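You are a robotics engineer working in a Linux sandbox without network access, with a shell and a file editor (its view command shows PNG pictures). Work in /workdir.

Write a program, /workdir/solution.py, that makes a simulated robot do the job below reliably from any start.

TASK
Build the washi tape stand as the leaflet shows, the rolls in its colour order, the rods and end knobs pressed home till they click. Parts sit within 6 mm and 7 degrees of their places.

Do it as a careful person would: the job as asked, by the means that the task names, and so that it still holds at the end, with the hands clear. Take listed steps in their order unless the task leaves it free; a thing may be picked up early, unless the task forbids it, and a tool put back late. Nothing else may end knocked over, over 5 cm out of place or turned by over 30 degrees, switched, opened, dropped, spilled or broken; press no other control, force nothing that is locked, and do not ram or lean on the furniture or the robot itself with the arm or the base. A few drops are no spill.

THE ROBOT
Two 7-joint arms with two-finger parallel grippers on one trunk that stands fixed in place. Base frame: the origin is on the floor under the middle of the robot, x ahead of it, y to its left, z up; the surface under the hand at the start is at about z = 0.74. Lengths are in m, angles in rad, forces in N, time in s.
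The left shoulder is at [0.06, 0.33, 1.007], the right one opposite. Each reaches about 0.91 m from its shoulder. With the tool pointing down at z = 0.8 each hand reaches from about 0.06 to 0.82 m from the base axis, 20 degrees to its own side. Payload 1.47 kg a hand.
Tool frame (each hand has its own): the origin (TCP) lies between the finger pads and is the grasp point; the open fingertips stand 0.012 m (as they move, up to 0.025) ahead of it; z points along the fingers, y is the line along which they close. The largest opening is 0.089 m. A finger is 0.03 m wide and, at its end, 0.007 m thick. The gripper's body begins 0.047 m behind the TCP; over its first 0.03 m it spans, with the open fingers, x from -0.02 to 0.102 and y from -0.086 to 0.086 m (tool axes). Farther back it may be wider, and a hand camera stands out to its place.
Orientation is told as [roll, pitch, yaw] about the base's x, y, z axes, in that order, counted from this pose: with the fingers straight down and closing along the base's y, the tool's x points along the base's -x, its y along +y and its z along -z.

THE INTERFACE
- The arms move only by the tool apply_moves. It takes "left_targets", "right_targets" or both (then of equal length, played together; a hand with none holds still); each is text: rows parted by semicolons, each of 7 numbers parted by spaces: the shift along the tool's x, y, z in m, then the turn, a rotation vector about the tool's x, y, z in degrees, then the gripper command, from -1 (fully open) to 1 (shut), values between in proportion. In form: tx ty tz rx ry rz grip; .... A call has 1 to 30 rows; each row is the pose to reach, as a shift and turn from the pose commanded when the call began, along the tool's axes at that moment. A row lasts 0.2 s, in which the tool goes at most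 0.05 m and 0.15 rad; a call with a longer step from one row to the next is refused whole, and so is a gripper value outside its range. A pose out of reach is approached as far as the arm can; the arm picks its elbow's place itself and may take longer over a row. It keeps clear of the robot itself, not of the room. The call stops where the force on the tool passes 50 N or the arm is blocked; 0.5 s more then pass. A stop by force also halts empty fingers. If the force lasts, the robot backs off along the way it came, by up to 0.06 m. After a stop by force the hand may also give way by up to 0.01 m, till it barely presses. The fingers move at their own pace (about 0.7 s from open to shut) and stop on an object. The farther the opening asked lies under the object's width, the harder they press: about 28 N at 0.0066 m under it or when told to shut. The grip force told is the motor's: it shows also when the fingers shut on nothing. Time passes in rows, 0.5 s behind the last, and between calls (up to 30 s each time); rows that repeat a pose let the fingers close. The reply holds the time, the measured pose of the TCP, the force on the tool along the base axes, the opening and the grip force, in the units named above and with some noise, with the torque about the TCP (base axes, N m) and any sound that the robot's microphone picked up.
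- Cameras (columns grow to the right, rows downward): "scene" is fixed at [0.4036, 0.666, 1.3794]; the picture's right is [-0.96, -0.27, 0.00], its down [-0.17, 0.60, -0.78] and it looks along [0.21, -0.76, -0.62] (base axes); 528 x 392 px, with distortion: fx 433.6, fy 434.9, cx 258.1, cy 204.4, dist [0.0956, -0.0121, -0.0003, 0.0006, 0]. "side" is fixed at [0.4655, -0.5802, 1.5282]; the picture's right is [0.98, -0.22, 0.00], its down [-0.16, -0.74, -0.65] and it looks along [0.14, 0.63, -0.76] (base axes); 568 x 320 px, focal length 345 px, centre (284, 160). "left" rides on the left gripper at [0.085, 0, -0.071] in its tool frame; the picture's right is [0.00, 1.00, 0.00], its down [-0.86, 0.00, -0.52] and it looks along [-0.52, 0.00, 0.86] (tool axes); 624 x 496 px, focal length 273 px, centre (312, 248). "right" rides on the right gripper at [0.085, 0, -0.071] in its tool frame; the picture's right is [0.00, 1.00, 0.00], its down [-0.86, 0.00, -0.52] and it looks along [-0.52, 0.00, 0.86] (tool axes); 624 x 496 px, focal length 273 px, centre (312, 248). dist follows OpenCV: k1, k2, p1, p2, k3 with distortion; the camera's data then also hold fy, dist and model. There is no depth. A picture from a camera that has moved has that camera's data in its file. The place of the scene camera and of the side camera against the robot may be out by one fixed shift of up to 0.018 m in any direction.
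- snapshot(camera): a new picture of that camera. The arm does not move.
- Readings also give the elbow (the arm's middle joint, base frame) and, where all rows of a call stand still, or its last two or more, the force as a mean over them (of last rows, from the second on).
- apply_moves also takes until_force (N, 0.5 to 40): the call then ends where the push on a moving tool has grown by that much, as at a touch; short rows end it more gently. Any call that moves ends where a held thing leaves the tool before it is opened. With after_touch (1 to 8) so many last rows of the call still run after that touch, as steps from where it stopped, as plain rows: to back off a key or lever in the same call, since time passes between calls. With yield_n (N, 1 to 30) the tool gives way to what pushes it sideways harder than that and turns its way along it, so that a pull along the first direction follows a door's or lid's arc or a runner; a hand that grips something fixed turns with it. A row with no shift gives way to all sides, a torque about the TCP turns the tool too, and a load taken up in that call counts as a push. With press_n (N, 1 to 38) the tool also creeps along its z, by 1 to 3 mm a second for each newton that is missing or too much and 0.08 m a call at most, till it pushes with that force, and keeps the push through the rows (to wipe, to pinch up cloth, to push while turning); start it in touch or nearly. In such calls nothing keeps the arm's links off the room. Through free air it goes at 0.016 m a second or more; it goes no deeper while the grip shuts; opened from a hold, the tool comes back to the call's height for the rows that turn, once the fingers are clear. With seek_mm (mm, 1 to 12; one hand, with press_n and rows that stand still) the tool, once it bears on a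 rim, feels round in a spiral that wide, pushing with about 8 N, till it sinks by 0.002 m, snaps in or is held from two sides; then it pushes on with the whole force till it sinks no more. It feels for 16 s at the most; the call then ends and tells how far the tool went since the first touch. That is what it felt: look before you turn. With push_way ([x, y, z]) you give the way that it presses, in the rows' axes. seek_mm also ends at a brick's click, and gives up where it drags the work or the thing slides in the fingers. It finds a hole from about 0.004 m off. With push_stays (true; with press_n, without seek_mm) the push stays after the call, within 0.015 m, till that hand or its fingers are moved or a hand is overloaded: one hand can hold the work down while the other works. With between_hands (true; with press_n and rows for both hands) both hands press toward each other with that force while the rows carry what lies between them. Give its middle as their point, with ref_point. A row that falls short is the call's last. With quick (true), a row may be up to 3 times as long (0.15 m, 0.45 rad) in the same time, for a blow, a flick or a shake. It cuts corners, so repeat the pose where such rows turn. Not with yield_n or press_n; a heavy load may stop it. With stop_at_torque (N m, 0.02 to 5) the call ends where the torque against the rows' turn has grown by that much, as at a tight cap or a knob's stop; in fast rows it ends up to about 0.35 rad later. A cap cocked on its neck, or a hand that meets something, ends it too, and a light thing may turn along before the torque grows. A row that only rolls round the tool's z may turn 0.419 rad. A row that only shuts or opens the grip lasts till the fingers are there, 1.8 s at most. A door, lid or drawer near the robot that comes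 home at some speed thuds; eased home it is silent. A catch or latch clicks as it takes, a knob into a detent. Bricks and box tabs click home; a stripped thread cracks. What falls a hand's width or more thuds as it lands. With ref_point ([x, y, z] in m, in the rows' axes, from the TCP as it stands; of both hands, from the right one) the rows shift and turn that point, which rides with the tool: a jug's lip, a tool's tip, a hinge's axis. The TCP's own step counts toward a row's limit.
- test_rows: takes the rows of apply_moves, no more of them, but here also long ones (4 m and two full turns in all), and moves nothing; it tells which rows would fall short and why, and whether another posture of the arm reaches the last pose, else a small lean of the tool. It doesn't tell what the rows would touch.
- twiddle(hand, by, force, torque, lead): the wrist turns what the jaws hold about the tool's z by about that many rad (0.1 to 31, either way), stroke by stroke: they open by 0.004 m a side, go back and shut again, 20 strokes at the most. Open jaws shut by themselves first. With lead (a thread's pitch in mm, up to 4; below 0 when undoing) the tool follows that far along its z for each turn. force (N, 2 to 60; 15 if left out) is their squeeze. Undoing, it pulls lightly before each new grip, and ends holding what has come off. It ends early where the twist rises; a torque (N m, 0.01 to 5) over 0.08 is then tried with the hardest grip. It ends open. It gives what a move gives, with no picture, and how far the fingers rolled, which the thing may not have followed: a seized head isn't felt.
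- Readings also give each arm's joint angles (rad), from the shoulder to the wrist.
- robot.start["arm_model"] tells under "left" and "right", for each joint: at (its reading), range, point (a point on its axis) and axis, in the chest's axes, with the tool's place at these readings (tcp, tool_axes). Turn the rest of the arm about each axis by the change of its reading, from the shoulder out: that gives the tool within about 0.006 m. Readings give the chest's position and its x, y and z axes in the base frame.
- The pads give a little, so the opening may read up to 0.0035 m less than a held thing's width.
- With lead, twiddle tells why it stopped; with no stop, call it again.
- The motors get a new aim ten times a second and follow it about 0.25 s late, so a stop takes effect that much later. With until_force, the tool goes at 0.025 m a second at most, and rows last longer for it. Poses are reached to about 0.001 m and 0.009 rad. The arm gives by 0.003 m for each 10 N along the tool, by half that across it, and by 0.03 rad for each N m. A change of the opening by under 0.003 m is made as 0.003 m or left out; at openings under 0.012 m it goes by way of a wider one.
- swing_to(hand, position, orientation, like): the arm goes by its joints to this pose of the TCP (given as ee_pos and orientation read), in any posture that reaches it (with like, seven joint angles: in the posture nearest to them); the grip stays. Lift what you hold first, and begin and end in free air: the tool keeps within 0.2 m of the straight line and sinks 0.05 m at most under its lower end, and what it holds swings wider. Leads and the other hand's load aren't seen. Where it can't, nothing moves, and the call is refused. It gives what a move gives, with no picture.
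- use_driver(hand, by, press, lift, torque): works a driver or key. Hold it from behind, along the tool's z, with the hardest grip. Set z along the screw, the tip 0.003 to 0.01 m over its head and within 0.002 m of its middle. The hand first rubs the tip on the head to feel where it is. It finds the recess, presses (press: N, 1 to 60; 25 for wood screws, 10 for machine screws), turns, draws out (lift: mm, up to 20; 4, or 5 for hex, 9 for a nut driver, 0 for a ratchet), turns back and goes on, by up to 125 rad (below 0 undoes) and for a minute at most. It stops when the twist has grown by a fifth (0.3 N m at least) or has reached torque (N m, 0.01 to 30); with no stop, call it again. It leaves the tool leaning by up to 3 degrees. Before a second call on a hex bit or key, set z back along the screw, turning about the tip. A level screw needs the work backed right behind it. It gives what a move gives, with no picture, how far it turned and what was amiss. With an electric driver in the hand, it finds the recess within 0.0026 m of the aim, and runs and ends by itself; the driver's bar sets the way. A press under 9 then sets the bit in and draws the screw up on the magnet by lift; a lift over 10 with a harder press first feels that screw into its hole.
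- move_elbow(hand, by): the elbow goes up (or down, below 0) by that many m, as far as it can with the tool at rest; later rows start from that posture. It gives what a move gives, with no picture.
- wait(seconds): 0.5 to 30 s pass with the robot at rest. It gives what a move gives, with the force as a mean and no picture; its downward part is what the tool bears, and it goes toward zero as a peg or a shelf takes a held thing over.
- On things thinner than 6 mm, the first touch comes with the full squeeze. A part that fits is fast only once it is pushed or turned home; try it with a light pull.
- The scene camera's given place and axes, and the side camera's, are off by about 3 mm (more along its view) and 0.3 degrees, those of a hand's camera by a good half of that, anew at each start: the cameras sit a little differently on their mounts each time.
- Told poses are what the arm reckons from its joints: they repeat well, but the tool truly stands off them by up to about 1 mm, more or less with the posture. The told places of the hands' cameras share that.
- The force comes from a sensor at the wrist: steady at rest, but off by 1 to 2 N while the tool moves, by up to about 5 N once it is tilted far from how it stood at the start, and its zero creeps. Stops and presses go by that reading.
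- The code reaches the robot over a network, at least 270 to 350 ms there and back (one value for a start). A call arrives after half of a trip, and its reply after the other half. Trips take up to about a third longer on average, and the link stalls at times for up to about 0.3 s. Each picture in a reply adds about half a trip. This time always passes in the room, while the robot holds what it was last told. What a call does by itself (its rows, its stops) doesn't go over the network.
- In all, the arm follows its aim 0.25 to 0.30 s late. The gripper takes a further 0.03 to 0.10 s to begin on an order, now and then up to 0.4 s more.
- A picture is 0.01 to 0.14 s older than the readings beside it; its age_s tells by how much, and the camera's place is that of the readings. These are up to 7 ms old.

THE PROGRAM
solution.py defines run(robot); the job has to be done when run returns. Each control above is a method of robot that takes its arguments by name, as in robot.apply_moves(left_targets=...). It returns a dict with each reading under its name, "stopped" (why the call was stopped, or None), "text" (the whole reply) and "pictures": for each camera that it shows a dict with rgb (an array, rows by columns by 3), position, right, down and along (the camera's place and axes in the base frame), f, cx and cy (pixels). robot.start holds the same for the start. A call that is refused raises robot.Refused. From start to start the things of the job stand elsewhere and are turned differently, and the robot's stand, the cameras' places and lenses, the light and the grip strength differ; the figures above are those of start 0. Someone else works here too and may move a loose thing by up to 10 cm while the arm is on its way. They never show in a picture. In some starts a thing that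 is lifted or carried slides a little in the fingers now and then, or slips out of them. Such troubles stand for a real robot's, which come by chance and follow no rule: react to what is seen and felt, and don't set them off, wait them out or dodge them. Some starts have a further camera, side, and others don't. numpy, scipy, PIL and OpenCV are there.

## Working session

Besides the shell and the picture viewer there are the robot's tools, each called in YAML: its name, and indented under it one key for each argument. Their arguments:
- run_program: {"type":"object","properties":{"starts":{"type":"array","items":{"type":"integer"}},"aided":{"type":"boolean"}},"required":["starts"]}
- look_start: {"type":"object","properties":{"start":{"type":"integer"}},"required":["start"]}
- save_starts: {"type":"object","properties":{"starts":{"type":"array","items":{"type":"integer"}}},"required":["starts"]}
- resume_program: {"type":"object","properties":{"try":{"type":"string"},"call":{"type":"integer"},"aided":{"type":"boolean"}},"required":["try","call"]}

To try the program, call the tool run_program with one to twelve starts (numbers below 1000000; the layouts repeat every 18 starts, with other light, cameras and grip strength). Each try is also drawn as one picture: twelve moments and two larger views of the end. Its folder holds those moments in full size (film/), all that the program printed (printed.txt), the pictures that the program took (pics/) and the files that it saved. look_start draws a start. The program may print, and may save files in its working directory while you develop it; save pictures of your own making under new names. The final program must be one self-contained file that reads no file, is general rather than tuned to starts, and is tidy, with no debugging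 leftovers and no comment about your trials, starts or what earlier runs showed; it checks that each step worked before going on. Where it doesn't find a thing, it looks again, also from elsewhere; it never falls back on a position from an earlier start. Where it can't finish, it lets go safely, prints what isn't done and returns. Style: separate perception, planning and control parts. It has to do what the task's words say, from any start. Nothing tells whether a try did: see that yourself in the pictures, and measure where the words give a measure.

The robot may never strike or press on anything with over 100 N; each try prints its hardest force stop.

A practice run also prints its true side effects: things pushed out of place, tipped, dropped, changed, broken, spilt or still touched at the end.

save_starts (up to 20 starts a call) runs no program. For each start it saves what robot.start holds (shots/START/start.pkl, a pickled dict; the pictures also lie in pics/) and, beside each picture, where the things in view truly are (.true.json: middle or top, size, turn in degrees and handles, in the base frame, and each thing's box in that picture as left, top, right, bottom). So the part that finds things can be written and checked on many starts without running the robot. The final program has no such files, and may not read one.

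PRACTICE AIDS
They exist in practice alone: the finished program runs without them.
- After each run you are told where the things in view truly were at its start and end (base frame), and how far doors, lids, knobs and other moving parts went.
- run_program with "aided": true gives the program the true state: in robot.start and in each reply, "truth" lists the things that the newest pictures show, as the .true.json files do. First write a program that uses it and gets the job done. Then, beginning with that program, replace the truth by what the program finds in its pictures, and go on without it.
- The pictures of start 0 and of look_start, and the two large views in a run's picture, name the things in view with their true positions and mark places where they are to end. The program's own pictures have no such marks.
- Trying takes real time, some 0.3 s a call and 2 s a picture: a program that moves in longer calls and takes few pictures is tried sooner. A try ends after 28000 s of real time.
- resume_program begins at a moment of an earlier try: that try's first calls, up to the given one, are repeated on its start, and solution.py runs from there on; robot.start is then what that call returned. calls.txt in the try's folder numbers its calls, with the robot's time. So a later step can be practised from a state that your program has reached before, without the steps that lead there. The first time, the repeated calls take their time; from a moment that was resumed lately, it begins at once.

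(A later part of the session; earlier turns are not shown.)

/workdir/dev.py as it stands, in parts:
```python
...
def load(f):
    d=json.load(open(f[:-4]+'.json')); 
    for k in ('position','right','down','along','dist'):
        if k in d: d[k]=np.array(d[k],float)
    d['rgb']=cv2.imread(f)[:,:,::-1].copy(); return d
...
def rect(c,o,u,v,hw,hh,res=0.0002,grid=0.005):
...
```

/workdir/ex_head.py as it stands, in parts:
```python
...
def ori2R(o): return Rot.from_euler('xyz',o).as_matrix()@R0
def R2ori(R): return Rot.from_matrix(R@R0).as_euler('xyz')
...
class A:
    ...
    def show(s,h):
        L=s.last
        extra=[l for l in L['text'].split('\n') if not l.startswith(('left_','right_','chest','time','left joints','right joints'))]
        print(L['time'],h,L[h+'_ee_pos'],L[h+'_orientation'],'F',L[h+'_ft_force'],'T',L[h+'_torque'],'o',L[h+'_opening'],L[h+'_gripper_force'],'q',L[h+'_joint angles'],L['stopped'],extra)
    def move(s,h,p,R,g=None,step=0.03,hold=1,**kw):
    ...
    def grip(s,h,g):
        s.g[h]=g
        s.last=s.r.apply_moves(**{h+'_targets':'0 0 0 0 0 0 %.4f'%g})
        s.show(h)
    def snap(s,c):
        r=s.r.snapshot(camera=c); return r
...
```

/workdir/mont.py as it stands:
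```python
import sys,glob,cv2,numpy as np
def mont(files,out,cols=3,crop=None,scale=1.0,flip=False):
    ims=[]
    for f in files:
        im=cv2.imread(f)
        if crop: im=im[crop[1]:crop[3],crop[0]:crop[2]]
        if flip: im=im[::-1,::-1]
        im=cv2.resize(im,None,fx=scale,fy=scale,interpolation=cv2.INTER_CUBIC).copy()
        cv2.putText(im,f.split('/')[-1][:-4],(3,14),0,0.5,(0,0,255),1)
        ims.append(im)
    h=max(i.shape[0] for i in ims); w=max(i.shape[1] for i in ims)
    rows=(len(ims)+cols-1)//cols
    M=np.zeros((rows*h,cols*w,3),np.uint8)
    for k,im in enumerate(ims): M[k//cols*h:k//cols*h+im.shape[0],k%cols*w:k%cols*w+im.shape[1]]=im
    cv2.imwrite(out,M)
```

View /workdir/v/a.png

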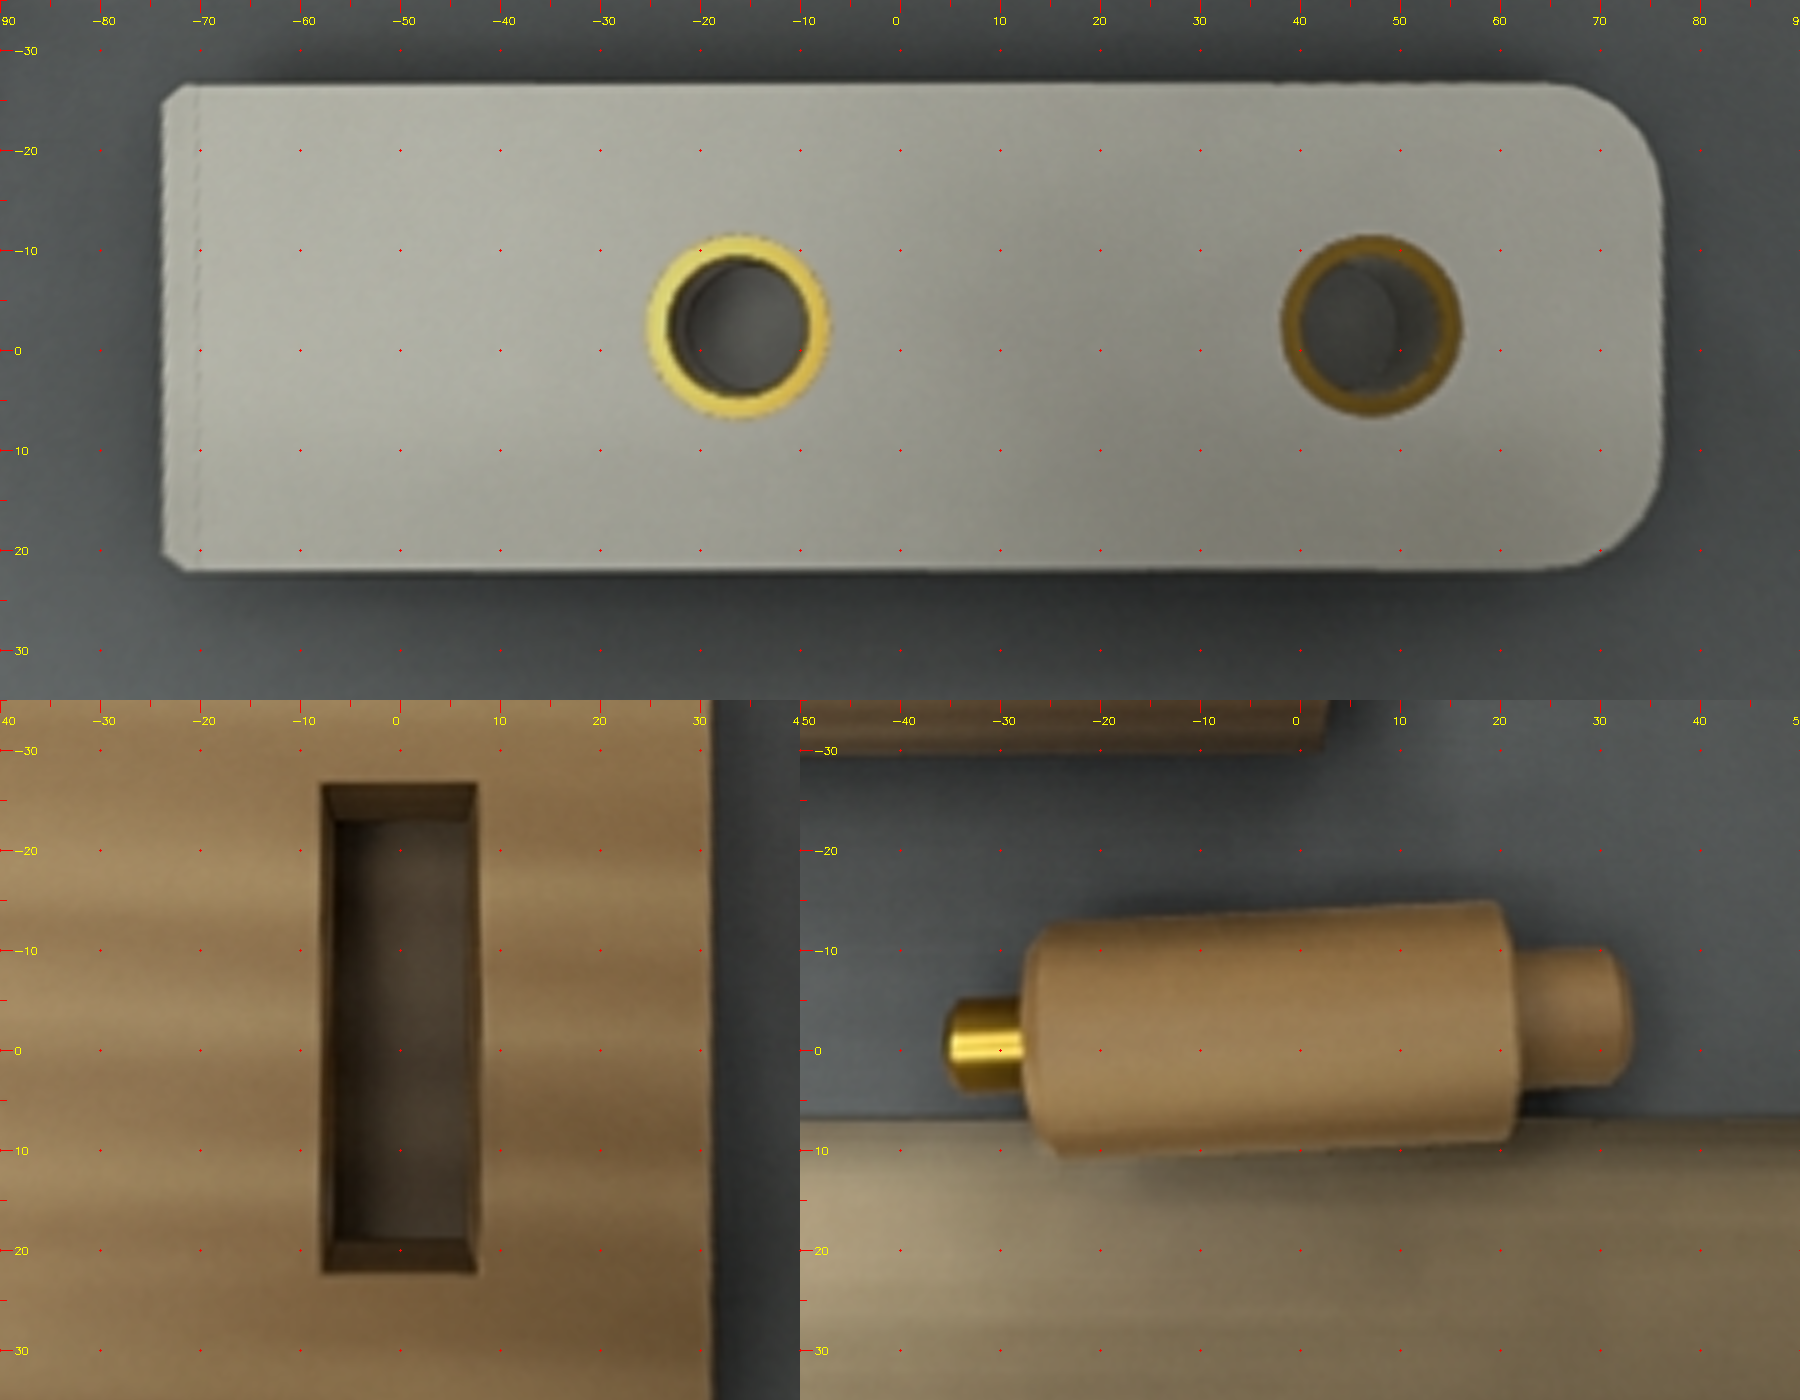

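View /workdir/v/b.png

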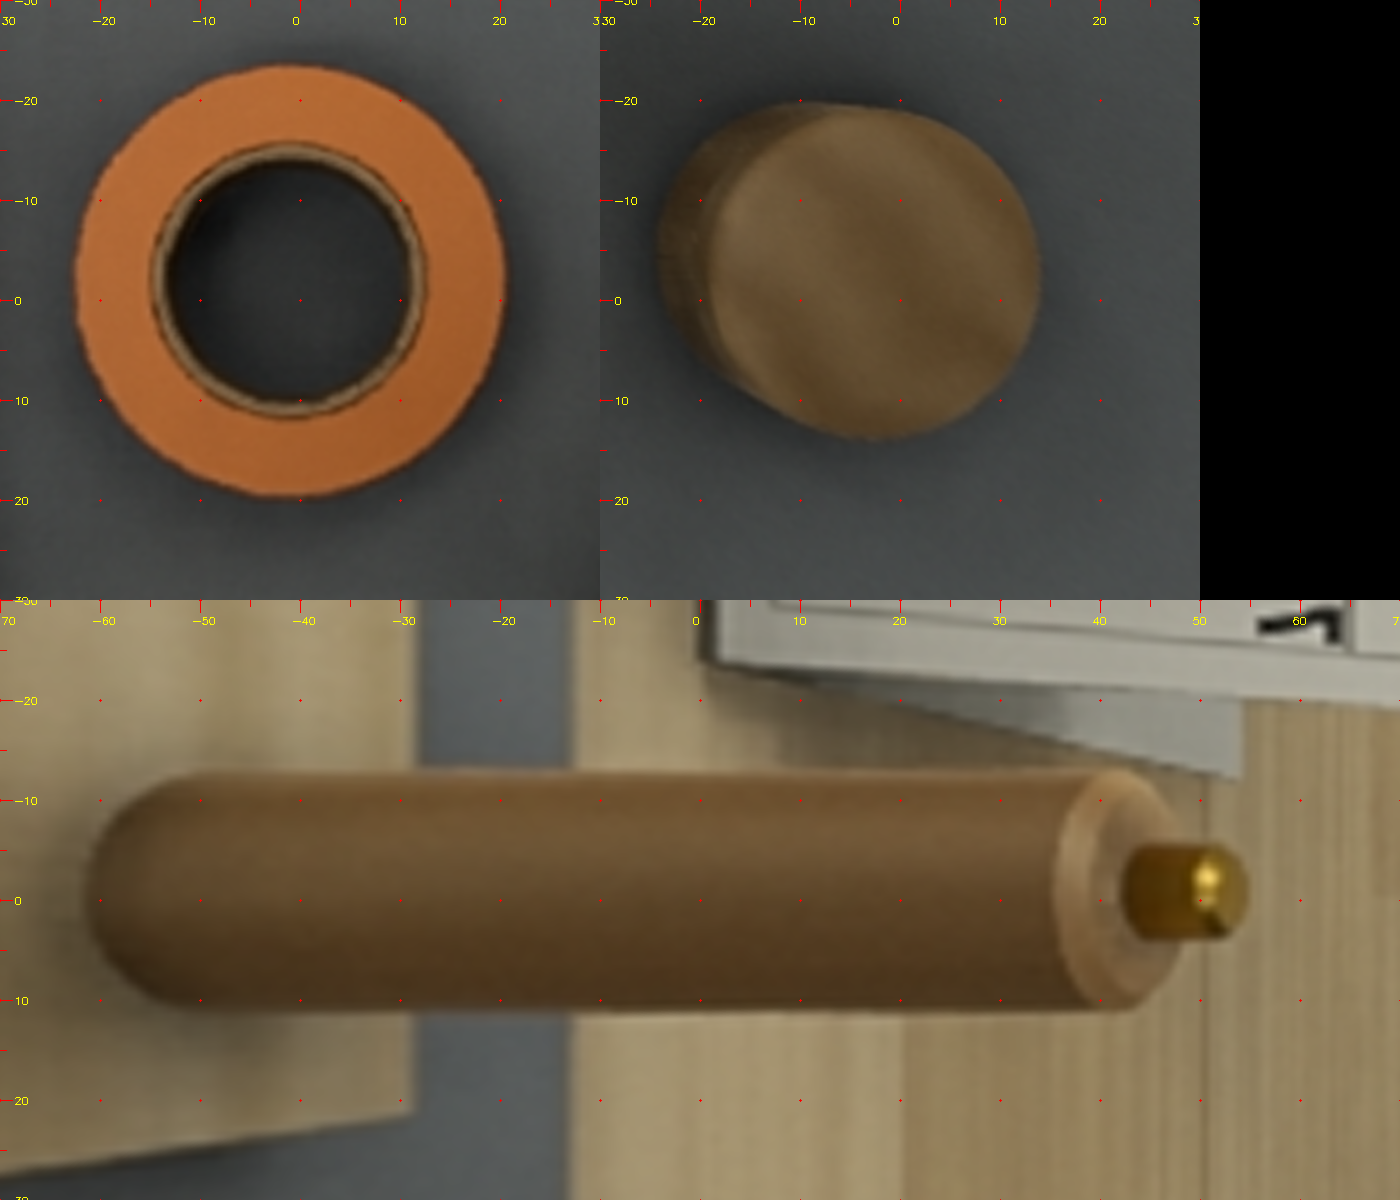

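```bash
cd /workdir; cat ex_head.py > solution.py; cat >> solution.py <<'E'
def run(robot):
    a=A(robot)
    T={t['name']:np.array(t['centre']) for t in robot.start['truth']}
    b=T['stand base']
    a.move('right',[0.45,-0.22,1.03],ori2R([0,0,0]))
    a.move('left',[0.45,0.2,1.05],ori2R([0,0,0]))
    # left looks toward -y
    R=Rot.from_euler('z',-np.pi/2).as_matrix()@ori2R([0,-1.03,0])
    a.move('left',[0.45,0.2,1.1],ori2R([0,0,-0.8]))
    print(robot.swing_to(hand='left',position=[0.45,0.03,1.17],orientation=list(R2ori(R)))['text'])
    a.last=robot.wait(seconds=0.5); a.show('left')
    a.snap('left')
    a.grip('right',1); a.snap('left'); a.snap('right')
    a.move('right',[0.45,-0.22,1.03],ori2R([0,0,np.pi/2])); a.snap('left')
    for g in (0.6,0.3,0,-0.3,-0.6,-1):
        a.grip('right',g); a.snap('left'); a.snap('right')
    print(robot.swing_to(hand='left',position=[0.4,0.35,1.05],orientation=[0,0,0])['text'])
    a.last=robot.wait(seconds=0.5)
    a.move('right',[0.45,-0.2,0.95],ori2R([0,0,np.pi/2]),g=1)
    a.move('right',b+[-0.0,-0.1,0.1],ori2R([0,0,np.pi/2]),g=1)
    a.move('right',b+[-0.0,-0.1,0.025],ori2R([0,0,np.pi/2]),g=1)
    a.move('right',b+[-0.0,-0.08,0.025],ori2R([0,0,np.pi/2]),step=0.002,until_force=20)
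    a.last=robot.wait(seconds=0.5); a.show('right')
    a.move('right',b+[-0.0,-0.11,0.03],ori2R([0,0,np.pi/2]))
    a.move('right',b+[-0.0,-0.11,0.1],ori2R([0,0,np.pi/2]))
    print([t for t in a.snap('scene')['truth'] if t['name'] in('stand base','project board')])
E
```

```text
(no output)
```

run_program:
  starts: [10]
  aided: true

```text
start 10: the program ran to its end; ended at 49 s after 39 calls; force stops 0; side effects: none; picture: runs/005_start10/film.png
truly, at the start (base frame, m): upright middle [0.305, 0.001, 0.757], turned -90.0 degrees; washi roll middle [0.507, -0.335, 0.755], turned -162.0 degrees; washi roll middle [0.432, 0.126, 0.756], turned 145.0 degrees; washi roll middle [0.414, -0.274, 0.756], turned 1.0 degrees; washi roll middle [0.48, -0.135, 0.756], turned 90.0 degrees; washi roll middle [0.27, -0.13, 0.756], turned -98.0 degrees; washi roll middle [0.38, 0.21, 0.756], turned 10.0 degrees; washi roll middle [0.527, -0.217, 0.756], turned -166.0 degrees; washi roll middle [0.396, -0.14, 0.756], turned -30.0 degrees; washi roll middle [0.307, -0.329, 0.756], turned 141.0 degrees; long rod middle [0.48, 0.25, 0.809], turned 90.0 degrees; end knob middle [0.295, 0.23, 0.757], turned 90.0 degrees; short rod middle [0.53, 0.076, 0.761], turned 75.0 degrees; end knob middle [0.295, 0.155, 0.757], turned 90.0 degrees; stand base middle [0.45, 0.0, 0.764], turned -90.0 degrees; project board middle [0.39, 0.0, 0.752], turned -90.0 degrees
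truly, at the end (base frame, m): upright middle [0.305, 0.001, 0.757], turned -90.0 degrees; washi roll middle [0.507, -0.335, 0.755], turned -162.0 degrees; washi roll middle [0.432, 0.126, 0.756], turned 145.0 degrees; washi roll middle [0.414, -0.274, 0.756], turned 1.0 degrees; washi roll middle [0.48, -0.135, 0.756], turned 90.0 degrees; washi roll middle [0.27, -0.13, 0.756], turned -98.0 degrees; washi roll middle [0.38, 0.21, 0.756], turned 10.0 degrees; washi roll middle [0.527, -0.217, 0.756], turned -166.0 degrees; washi roll middle [0.396, -0.14, 0.756], turned -30.0 degrees; washi roll middle [0.307, -0.329, 0.756], turned 141.0 degrees; long rod middle [0.48, 0.25, 0.809], turned 90.0 degrees; end knob middle [0.295, 0.23, 0.757], turned 90.0 degrees; short rod middle [0.53, 0.076, 0.761], turned 75.0 degrees; end knob middle [0.295, 0.155, 0.757], turned 90.0 degrees; stand base middle [0.45, 0.0, 0.764], turned -90.0 degrees; project board middle [0.39, 0.0, 0.752], turned -90.0 degrees
68, 2.672, -3.065]
right_elbow: [0.3378, -0.428, 0.968]
chest position: [0.0002, -0.0001, 1.0069]
chest axes: [[1.0, 0.0, 0.0], [0.0, 1.0, 0.0], [0.0, 0.0, 1.0]]
41.9 right [0.45, -0.2191, 1.0272] [0.003, -0.002, 1.335] F [0.0, 0.0, 0.1] T [0.01, 0.0, -0.01] o 0.0 22.6 q [2.763, -1.892, -0.447, 1.951, -1.501, 2.716, -3.06] None ['right hand out of reach, approached as far as the arm can: row 1 (row 1: joint 7 at its end (1 is at the shoulder); short by 0.025 m and 0.07 rad)']
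43.0 right [0.45, -0.2191, 1.0271] [0.003, -0.002, 1.335] F [-0.2, -0.2, -0.1] T [0.03, -0.03, 0.0] o 0.0 22.8 q [2.763, -1.892, -0.447, 1.951, -1.501, 2.716, -3.06] None ["right hand out of reach, approached as far as the arm can: row 1 (row 1: the arm would meet the robot's body; short by 0.029 m and 0.035 rad)"]
44.1 right [0.45, -0.2191, 1.0271] [0.003, -0.002, 1.335] F [-0.1, -0.1, 0.3] T [0.02, -0.02, 0.0] o 0.0 22.9 q [2.763, -1.892, -0.447, 1.951, -1.501, 2.716, -3.06] None ["right hand out of reach, approached as far as the arm can: row 1 (row 1: the arm would meet the robot's body; short by 0.03 m and 0.035 rad)"]
45.2 right [0.45, -0.2191, 1.0271] [0.003, -0.002, 1.335] F [0.0, -0.1, 0.0] T [0.02, -0.01, 0.0] o 0.0 22.5 q [2.763, -1.892, -0.447, 1.951, -1.501, 2.716, -3.06] None ["right hand out of reach, approached as far as the arm can: row 1 (row 1: the arm would meet the robot's body; short by 0.009 m and 0.0 rad)"]
46.5 right [0.45, -0.2191, 1.0271] [0.003, -0.002, 1.335] F [0.0, -0.1, 0.0] T [0.01, 0.0, 0.0] o 0.0 22.6 q [2.763, -1.892, -0.447, 1.951, -1.501, 2.716, -3.06] None []
47.6 right [0.45, -0.2191, 1.0271] [0.003, -0.002, 1.335] F [0.1, -0.1, 0.4] T [0.01, 0.01, 0.0] o 0.0 22.9 q [2.763, -1.892, -0.447, 1.951, -1.501, 2.716, -3.06] None ["right hand out of reach, approached as far as the arm can: row 1 (row 1: the arm would meet the robot's body; short by 0.029 m and 0.035 rad)"]
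48.8 right [0.45, -0.2191, 1.0272] [0.003, -0.002, 1.335] F [0.1, 0.0, 0.0] T [-0.01, 0.01, 0.0] o 0.0 22.6 q [2.763, -1.892, -0.447, 1.951, -1.501, 2.716, -3.06] None ["right hand out of reach, approached as far as the arm can: row 1 (row 1: the arm would meet the robot's body; short by 0.028 m and 0.035 rad)"]
[{'name': 'stand base', 'centre': [0.45, 0.0, 0.764], 'size': [0.16, 0.1, 0.031], 'yaw': -90.0, 'tilt': 0, 'foot_top_z': [0.749, 0.78]}, {'name': 'project board', 'centre': [0.39, 0.0, 0.752], 'size': [0.66, 0.3, 0.025], 'yaw': -90.0, 'tilt': 0, 'foot_top_z': [0.74, 0.765]}]
```

```bash
cd /workdir; cut -c1-330 runs/005_start10/printed.txt | grep -v '^\(left\|right\|chest\)[_ ]' | head -24; ls runs/005_start10/pics | grep png | tr '\n' ' '; python3 -c "
from mont import *
fs=sorted(f for f in glob.glob('runs/005_start10/pics/*_left.png') if '000_' not in f)
mont([fs[0],fs[1],fs[2],fs[5],fs[-1],sorted(glob.glob('runs/005_start10/pics/*_right.png'))[1]],'v/a.png',3,None,1.0,True)
"
```

```text
2.1 right [0.4499, -0.2203, 1.0298] [-0.002, -0.003, 0.0] F [-0.1, 0.0, -0.4] T [-0.01, -0.01, 0.0] o 0.0888 0.1 q [1.705, -0.733, -1.07, 2.077, -0.634, 1.489, -2.314] None []
4.0 left [0.4501, 0.1999, 1.05] [0.0, 0.002, 0.0] F [0.1, 0.0, 0.1] T [-0.01, 0.0, 0.0] o 0.0888 0.0 q [0.405, -0.23, -0.075, 2.044, -0.016, 1.328, -2.805] None []
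6.5 left [0.4506, 0.1995, 1.1] [0.0, 0.0, -0.799] F [0.0, -0.2, -0.2] T [0.01, 0.0, 0.0] o 0.0888 0.0 q [1.873, -0.737, -1.04, 1.847, -0.625, 1.696, -3.06] None []
time: 12.9
14.2 left [0.4502, 0.0303, 1.1699] [0.007, -1.033, -1.576] F [0.0, 0.3, 0.2] T [0.01, 0.01, 0.01] o 0.0888 0.0 q [0.197, -0.26, 0.072, 2.059, 1.094, 1.23, 1.496] None []
16.5 right [0.45, -0.2205, 1.0298] [-0.002, -0.003, 0.0] F [0.0, 0.0, 0.1] T [0.0, 0.0, 0.0] o 0.0 22.5 q [1.705, -0.733, -1.072, 2.077, -0.634, 1.489, -2.316] None []
21.0 right [0.4498, -0.2202, 1.0293] [0.003, -0.003, 1.326] F [0.0, -0.1, 0.0] T [0.01, 0.0, 0.0] o 0.0 22.5 q [2.717, -1.866, -0.485, 1.948, -1.468, 2.672, -3.058] None ['right hand out of reach, approached as far as the arm can: row 13 (row 13: joint 7 at its end (1 is at the shoulder); short by 0.0 m and 0.122 rad)']
23.1 right [0.4498, -0.2201, 1.0303] [0.001, 0.0, 1.335] F [-0.1, -0.2, -0.1] T [0.02, -0.02, 0.0] o 0.0181 0.0 q [2.717, -1.861, -0.487, 1.946, -1.468, 2.672, -3.065] None []
25.4 right [0.4498, -0.22, 1.0303] [0.001, 0.0, 1.335] F [-0.1, -0.2, 0.0] T [0.04, -0.02, 0.0] o 0.0307 0.1 q [2.717, -1.861, -0.487, 1.946, -1.468, 2.672, -3.065] None []
27.8 right [0.4498, -0.22, 1.0303] [0.001, 0.0, 1.335] F [0.0, -0.2, -0.1] T [0.03, 0.0, 0.0] o 0.0448 0.0 q [2.717, -1.861, -0.487, 1.946, -1.468, 2.672, -3.065] None []
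30.3 right [0.4498, -0.22, 1.0303] [0.001, 0.0, 1.335] F [-0.1, -0.1, 0.0] T [0.01, -0.02, 0.0] o 0.0581 0.0 q [2.717, -1.861, -0.487, 1.946, -1.468, 2.672, -3.065] None []
32.6 right [0.4498, -0.2201, 1.0303] [0.001, 0.0, 1.335] F [0.1, -0.2, 0.2] T [0.03, 0.01, 0.0] o 0.0707 0.1 q [2.717, -1.861, -0.487, 1.946, -1.468, 2.672, -3.065] None []
35.1 right [0.4498, -0.22, 1.0303] [0.001, 0.0, 1.335] F [-0.1, -0.1, 0.0] T [0.02, -0.02, 0.0] o 0.0888 0.1 q [2.717, -1.861, -0.487, 1.946, -1.468, 2.672, -3.065] None []
time: 38.9
41.9 right [0.45, -0.2191, 1.0272] [0.003, -0.002, 1.335] F [0.0, 0.0, 0.1] T [0.01, 0.0, -0.01] o 0.0 22.6 q [2.763, -1.892, -0.447, 1.951, -1.501, 2.716, -3.06] None ['right hand out of reach, approached as far as the arm can: row 1 (row 1: joint 7 at its end (1 is at the shoulder); short by 0.025 m and 0.07 rad)']
43.0 right [0.45, -0.2191, 1.0271] [0.003, -0.002, 1.335] F [-0.2, -0.2, -0.1] T [0.03, -0.03, 0.0] o 0.0 22.8 q [2.763, -1.892, -0.447, 1.951, -1.501, 2.716, -3.06] None ["right hand out of reach, approached as far as the arm can: row 1 (row 1: the arm would meet the robot's body; short by 0.029 m and 0.035 rad)"]
44.1 right [0.45, -0.2191, 1.0271] [0.003, -0.002, 1.335] F [-0.1, -0.1, 0.3] T [0.02, -0.02, 0.0] o 0.0 22.9 q [2.763, -1.892, -0.447, 1.951, -1.501, 2.716, -3.06] None ["right hand out of reach, approached as far as the arm can: row 1 (row 1: the arm would meet the robot's body; short by 0.03 m and 0.035 rad)"]
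45.2 right [0.45, -0.2191, 1.0271] [0.003, -0.002, 1.335] F [0.0, -0.1, 0.0] T [0.02, -0.01, 0.0] o 0.0 22.5 q [2.763, -1.892, -0.447, 1.951, -1.501, 2.716, -3.06] None ["right hand out of reach, approached as far as the arm can: row 1 (row 1: the arm would meet the robot's body; short by 0.009 m and 0.0 rad)"]
46.5 right [0.45, -0.2191, 1.0271] [0.003, -0.002, 1.335] F [0.0, -0.1, 0.0] T [0.01, 0.0, 0.0] o 0.0 22.6 q [2.763, -1.892, -0.447, 1.951, -1.501, 2.716, -3.06] None []
47.6 right [0.45, -0.2191, 1.0271] [0.003, -0.002, 1.335] F [0.1, -0.1, 0.4] T [0.01, 0.01, 0.0] o 0.0 22.9 q [2.763, -1.892, -0.447, 1.951, -1.501, 2.716, -3.06] None ["right hand out of reach, approached as far as the arm can: row 1 (row 1: the arm would meet the robot's body; short by 0.029 m and 0.035 rad)"]
48.8 right [0.45, -0.2191, 1.0272] [0.003, -0.002, 1.335] F [0.1, 0.0, 0.0] T [-0.01, 0.01, 0.0] o 0.0 22.6 q [2.763, -1.892, -0.447, 1.951, -1.501, 2.716, -3.06] None ["right hand out of reach, approached as far as the arm can: row 1 (row 1: the arm would meet the robot's body; short by 0.028 m and 0.035 rad)"]
[{'name': 'stand base', 'centre': [0.45, 0.0, 0.764], 'size': [0.16, 0.1, 0.031], 'yaw': -90.0, 'tilt': 0, 'foot_top_z': [0.749, 0.78]}, {'name': 'project board', 'centre': [0.39, 0.0, 0.752], 'size': [0.66, 0.3, 0.025], 'yaw': -90.0, 'tilt': 0, 'foot_top_z': [0.74, 0.765]}]
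000_left.png 000_right.png 000_scene.png 000_side.png 008_left.png 010_left.png 011_right.png 014_left.png 016_left.png 017_right.png 019_left.png 020_right.png 023_left.png 024_right.png 026_left.png 027_right.png 030_left.png 031_right.png 033_left.png 034_right.png 046_scene.png 
```

View /workdir/v/a.png

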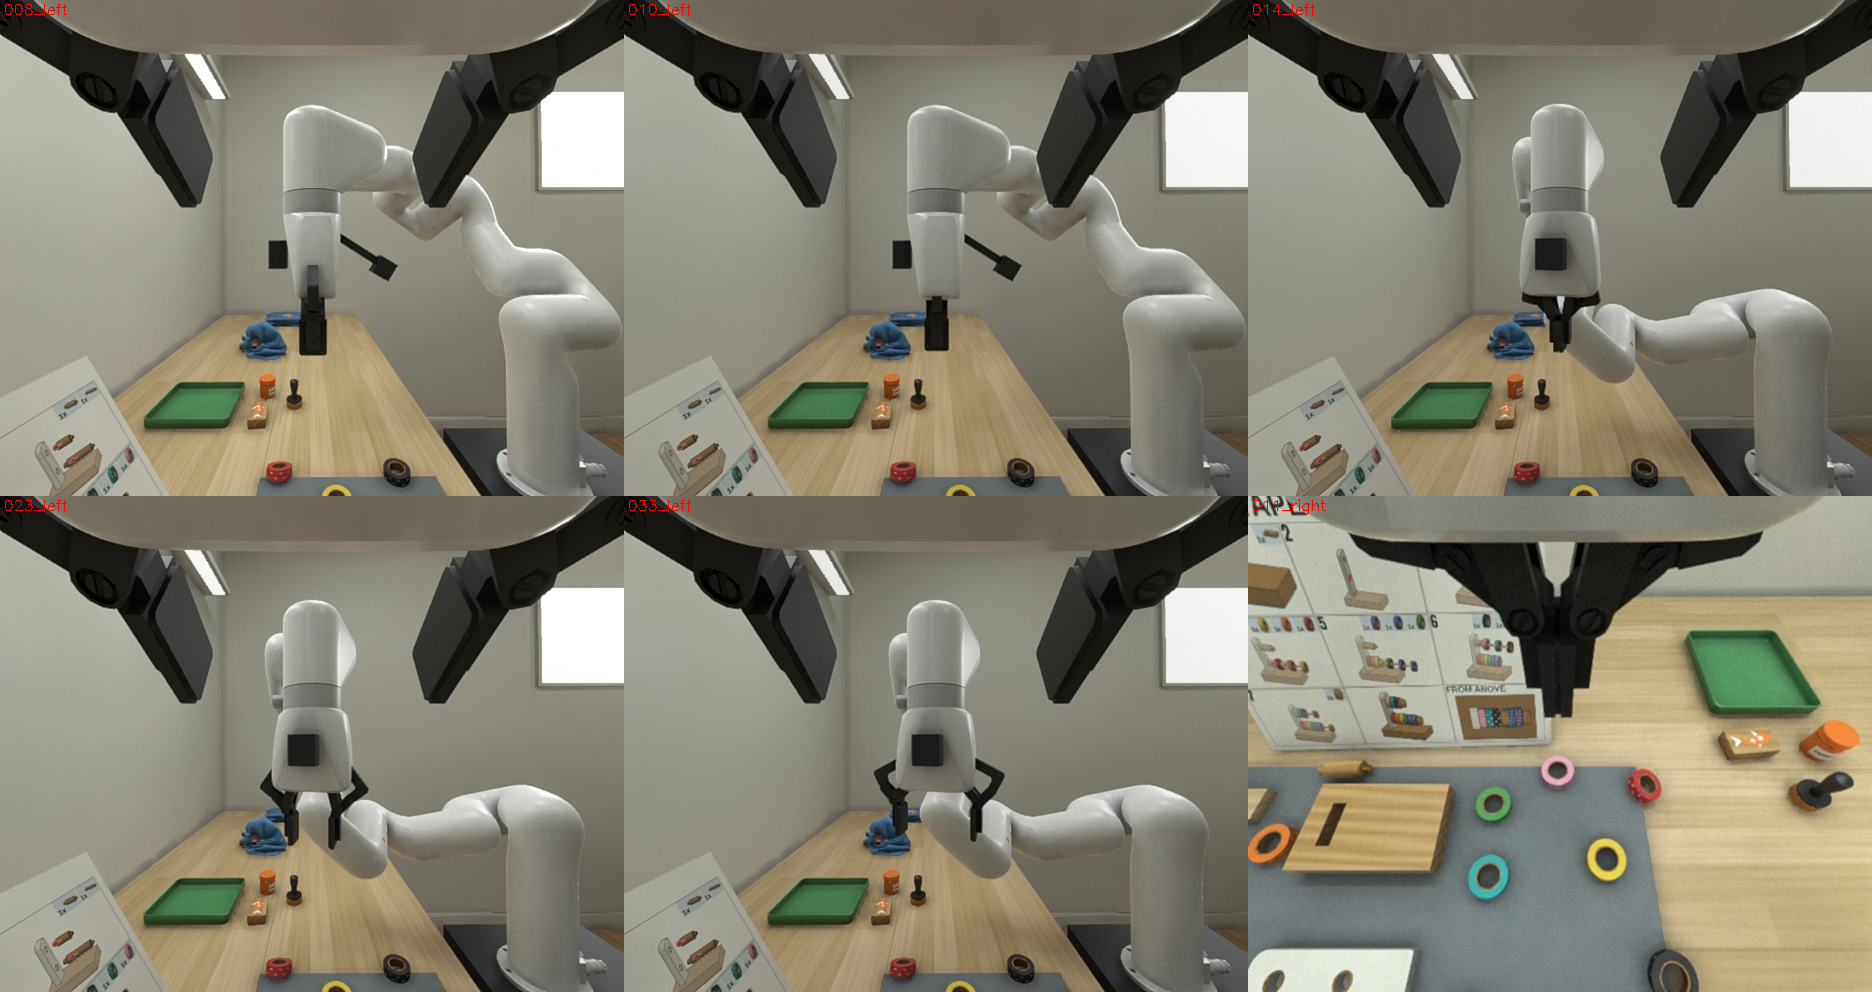

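```bash
cd /workdir; python3 -c "
from dev import *
d='runs/005_start10/pics/'
A=rect(load(d+'010_left.png'),[0.45,-0.2205,1.0298+0.11],[-1,0,0],[0,0,-1],0.12,0.2,0.0004,0.01)
y=1.335
B=rect(load(d+'023_left.png'),[0.4498,-0.22,1.0303+0.11],[np.sin(y),-np.cos(y),0],[0,0,-1],0.12,0.2,0.0004,0.01)
C=rect(load(d+'033_left.png'),[0.4498,-0.22,1.0303+0.11],[np.sin(y),-np.cos(y),0],[0,0,-1],0.12,0.2,0.0004,0.01)
cv2.imwrite('v/a.png',np.hstack([A,B,C]))
"
```

```text
(no output)
```

View /workdir/v/a.png

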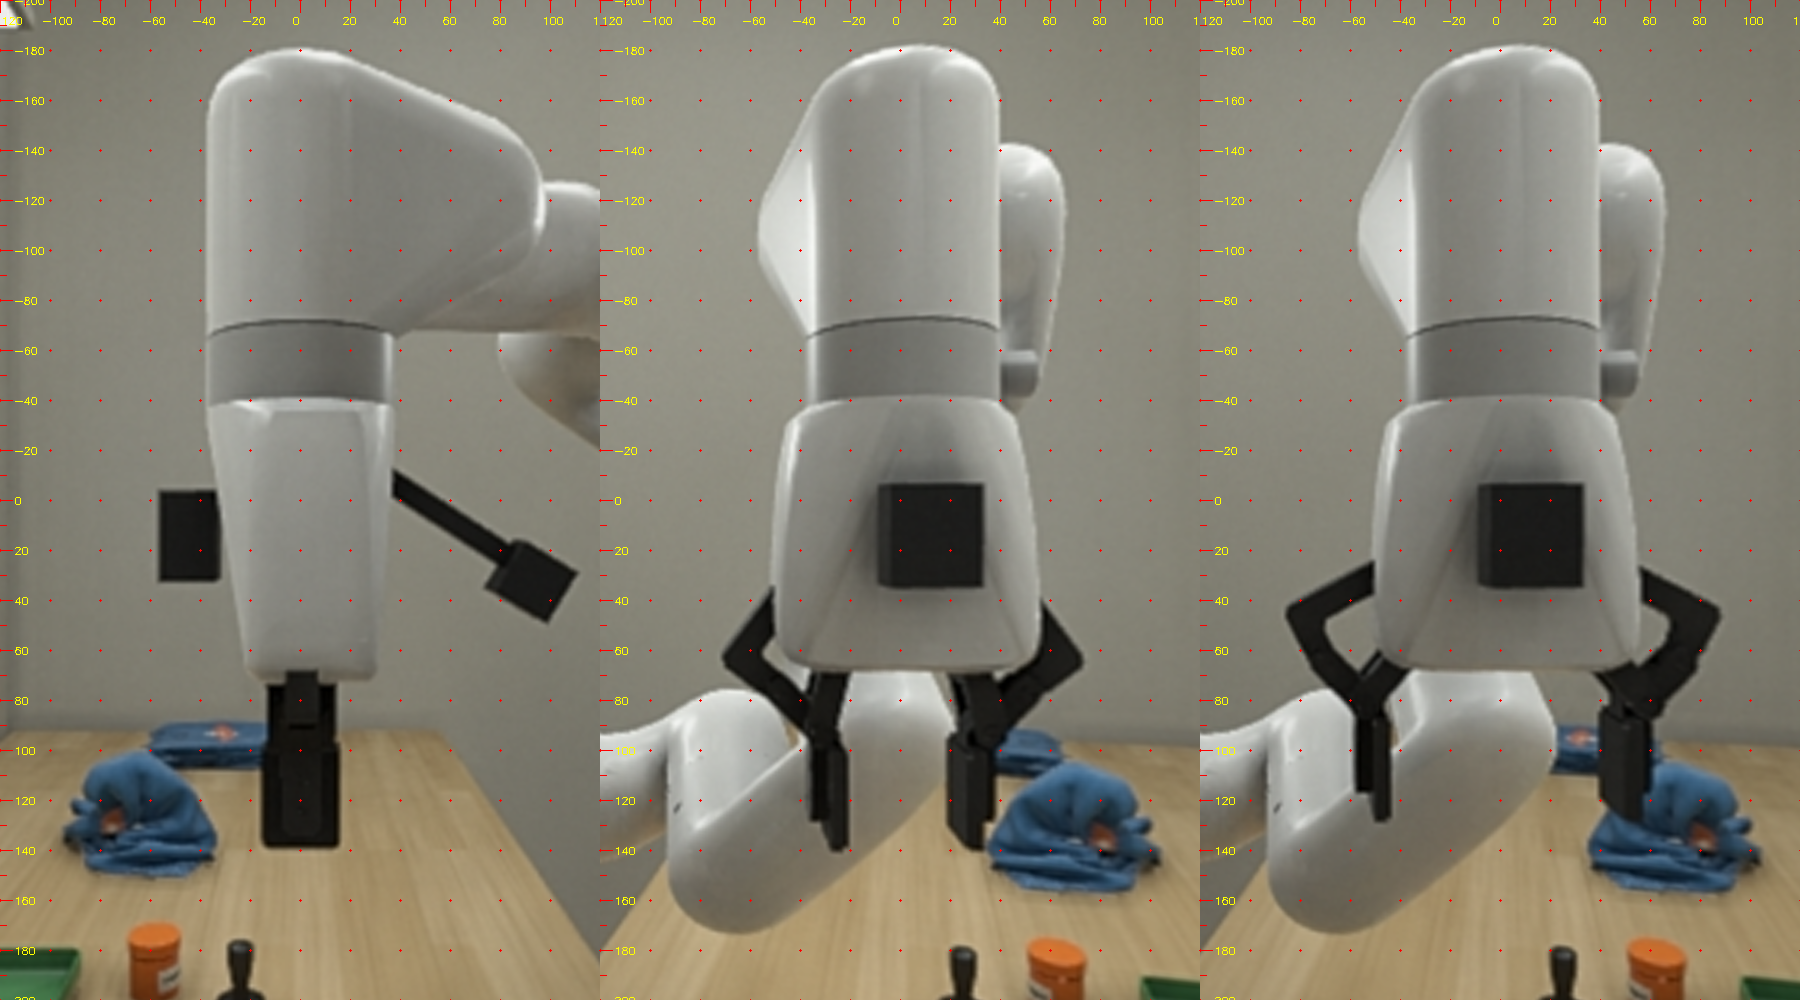

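```bash
cd /workdir; mkdir -p src; cat > src/a_geom.py <<'E'
"""Builds the washi tape stand: upright, two rods, nine rolls in colour order, two end knobs."""
import cv2
import numpy as np
from scipy import ndimage
from scipy.optimize import least_squares
from scipy.spatial.transform import Rotation

# ======================================================================================
# Geometry helpers
# ======================================================================================

EX, EY, EZ = np.eye(3)
TOOL_DOWN = np.diag([-1.0, 1.0, -1.0])
HANDS = ("left", "right")


def unit(v):
    v = np.asarray(v, float)
    return v / np.linalg.norm(v, axis=-1, keepdims=True)


def rot(vector):
    return Rotation.from_rotvec(vector).as_matrix()


def rotvec(matrix):
    return Rotation.from_matrix(matrix).as_rotvec()


def pose(position=(0, 0, 0), axes=np.eye(3)):
    T = np.eye(4)
    T[:3, :3], T[:3, 3] = axes, position
    return T


def inverse(T):
    return pose(-T[:3, :3].T @ T[:3, 3], T[:3, :3].T)


def apply(T, points):
    return np.asarray(points, float) @ T[:3, :3].T + T[:3, 3]


def shifted(T, shift):
    return pose(T[:3, 3] + shift, T[:3, :3])


def axes_from(z, x):
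    """Right-handed axes with the given z and an x as near as possible to the given one."""
    z = unit(z)
    x = unit(np.asarray(x, float) - z * (z @ x))
    return np.column_stack([x, np.cross(z, x), z])


def heading(angle):
    return np.array([np.cos(angle), np.sin(angle), 0.0])


def turn_between(a, b):
    """The smallest rotation that takes direction a to direction b."""
    axis = np.cross(unit(a), unit(b))
    size = np.linalg.norm(axis)
    return np.eye(3) if size < 1e-9 else rot(axis / size * np.arctan2(size, unit(a) @ unit(b)))


def blend(A, B, share):
    return pose(A[:3, 3] + share * (B[:3, 3] - A[:3, 3]),
                A[:3, :3] @ rot(share * rotvec(A[:3, :3].T @ B[:3, :3])))


def gap(A, B):
    """Distance and angle between two poses."""
    return np.linalg.norm(A[:3, 3] - B[:3, 3]), np.linalg.norm(rotvec(A[:3, :3].T @ B[:3, :3]))


def other(hand):
    return HANDS[1 - HANDS.index(hand)]

E
cat > src/d_kin.py <<'E'

class Arm:
    """Forward and inverse kinematics of one arm, for many postures at once."""

    def __init__(self, start, hand):
        model = start["arm_model"][hand]
        chest = pose(start["chest position"], np.array(start["chest axes"]).T)
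        self.rest = np.array(model["at"])
        self.low, self.high = np.array(model["range"]).T
        self.points = apply(chest, model["point"])
        self.axes = unit(np.array(model["axis"]) @ chest[:3, :3].T)
        axes = np.array(model["tool_axes"])
        self.tool = chest @ pose(model["tcp"], axes_from(axes[2], axes[0]))
        self.cross = np.array([np.cross(np.eye(3), a) for a in self.axes])

    def forward(self, q):
        """Tool poses, joint points and joint axes for the postures q (n x 7)."""
        q = np.atleast_2d(q)
        R, t = np.tile(np.eye(3), (len(q), 1, 1)), np.zeros((len(q), 3))
        points, axes = np.empty((2, len(q), 7, 3))
        for j, K in enumerate(self.cross):
            points[:, j], axes[:, j] = R @ self.points[j] + t, R @ self.axes[j]
            angle = (q[:, j] - self.rest[j])[:, None, None]
            R = R @ (np.eye(3) + np.sin(angle) * K + (1 - np.cos(angle)) * (K @ K))
            t = points[:, j] - R @ self.points[j]
        T = np.tile(np.eye(4), (len(q), 1, 1))
        T[:, :3, :3], T[:, :3, 3] = R @ self.tool[:3, :3], R @ self.tool[:3, 3] + t
        return T, points, axes

    @staticmethod
    def jacobian(T, points, axes):
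        linear = np.cross(axes, T[:, None, :3, 3] - points)
        return np.concatenate([linear, 0.25 * axes], 2).transpose(0, 2, 1)

    def solve(self, targets, seeds, rounds=40, margin=0.08):
        """Postures near the seeds that reach the targets, and which of them do."""
        q = np.array(np.atleast_2d(seeds), float)
        targets = np.broadcast_to(targets, (len(q), 4, 4))
        for step in range(rounds + 1):
            T, points, axes = self.forward(q)
            turn = Rotation.from_matrix(targets[:, :3, :3] @ T[:, :3, :3].transpose(0, 2, 1)).as_rotvec()
            error = np.concatenate([targets[:, :3, 3] - T[:, :3, 3], 0.25 * turn], 1)
            size = np.linalg.norm(error, axis=1)
            if step == rounds or size.max() < 2e-5:
                return q, size < 3e-4
            J = self.jacobian(T, points, axes)
            damping = (1e-5 + 0.03 * size ** 2)[:, None, None] * np.eye(6)
            dq = (J.transpose(0, 2, 1) @ np.linalg.solve(J @ J.transpose(0, 2, 1) + damping, error[..., None]))[..., 0]
            q += dq / np.maximum(1, np.abs(dq).max(1, keepdims=True) / 0.5)
            spin = [0, 2, 4, 6]
            q[:, spin] = (q[:, spin] + np.pi) % (2 * np.pi) - np.pi
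            q = np.clip(q, self.low + margin, self.high - margin)

    def agility(self, q):
        """The smallest singular value of the Jacobian: near zero, the arm cannot move freely."""
        return np.linalg.svd(self.jacobian(*self.forward(q)), compute_uv=False)[:, -1]

    def room(self, q):
        """How far the tightest joint is from its end."""
        return np.minimum(q - self.low, self.high - q).min(-1)

E
cat > t_kin.py <<'E'
exec(open('src/a_geom.py').read()); exec(open('src/d_kin.py').read())
import pickle,time
np.set_printoptions(precision=2,suppress=True,linewidth=170)
s=pickle.load(open('shots/10/start.pkl','rb'))
arms={h:Arm(s,h) for h in HANDS}
s2=pickle.load(open('shots/2/start.pkl','rb'))
for h in HANDS: print(arms[h].forward(s2[h+'_joint angles'])[0][0][:3,3]*1000,s2[h+'_ee_pos'])
rng=np.random.default_rng(0)
def best(h,T,n=150):
    a=arms[h]
    seeds=rng.uniform([-1.5,-0.8,-1.2,1,-2,0,-3],[1.5,0.8,1.2,2.6,2,2,3],(n,7))
    q,ok=a.solve(T,seeds); q=q[ok]
    if not len(q): return None
    el=a.forward(q)[1][:,3,2]
    sc=np.minimum(a.agility(q)/0.1,1)+np.minimum(a.room(q)/0.5,1)+np.minimum((el-1.0)/0.2,1)-0.05*np.abs(q[:,[0,2,4]]).sum(1)
    k=sc.argmax(); return q[k],a.agility(q)[k].round(3),a.room(q)[k].round(2),el[k].round(2)
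if __name__=='__main__':
  b=np.radians(45)
  for bx,by in [(0.45,-0.05),(0.45,0.1),(0.5,0.15),(0.6,-0.05),(0.6,0.15),(0.7,0.05),(0.7,0.15)]:
    for h in HANDS:
        T=pose([bx,by-0.07,0.835],axes_from([0,np.cos(b),-np.sin(b)],[0,0,-1]))
        t=time.time(); print(bx,by,h,best(h,T),round(time.time()-t,2))
E
python3 t_kin.py
```

```text
[ 453.33  360.19 1065.81] [0.4533, 0.3604, 1.0659]
[453.3  -92.58 996.32] [0.4534, -0.0929, 0.9966]
0.45 -0.05 left None 0.05
0.45 -0.05 right (array([0.16, 0.13, 0.05, 2.43, 1.2 , 0.83, 0.81]), np.float64(0.1), np.float64(0.73), np.float64(1.29)) 0.05
0.45 0.1 left (array([ 0.87,  0.71,  0.02,  1.49, -0.47,  1.6 , -0.53]), np.float64(0.089), np.float64(1.35), np.float64(1.19)) 0.05
0.45 0.1 right (array([-0.64,  0.79,  1.22,  2.38,  0.03,  0.12,  1.88]), np.float64(0.118), np.float64(0.78), np.float64(1.2)) 0.04
0.5 0.15 left (array([ 0.76,  0.7 ,  0.  ,  1.51, -0.54,  1.54, -0.61]), np.float64(0.09), np.float64(1.36), np.float64(1.2)) 0.05
0.5 0.15 right (array([-0.36,  0.81,  1.06,  2.11,  0.14,  0.2 ,  1.83]), np.float64(0.105), np.float64(1.05), np.float64(1.19)) 0.04
0.6 -0.05 left None 0.04
0.6 -0.05 right (array([0.01, 0.52, 0.14, 1.88, 0.97, 0.9 , 1.02]), np.float64(0.1), np.float64(1.28), np.float64(1.24)) 0.04
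0.6 0.15 left (array([ 0.67,  1.02, -0.  ,  0.98, -0.59,  1.68, -0.8 ]), np.float64(0.052), np.float64(1.03), np.float64(1.12)) 0.04
0.6 0.15 right (array([ 0.64,  0.7 , -0.19,  1.61,  1.24,  0.84,  1.2 ]), np.float64(0.093), np.float64(1.36), np.float64(1.2)) 0.04
0.7 0.05 left None 0.04
0.7 0.05 right (array([ 0.26,  0.88, -0.  ,  1.28,  0.96,  0.99,  1.27]), np.float64(0.078), np.float64(1.18), np.float64(1.15)) 0.04
0.7 0.15 left None 0.04
0.7 0.15 right (array([0.39, 1.02, 0.02, 1.06, 0.91, 0.93, 1.45]), np.float64(0.063), np.float64(1.04), np.float64(1.12)) 0.05
```

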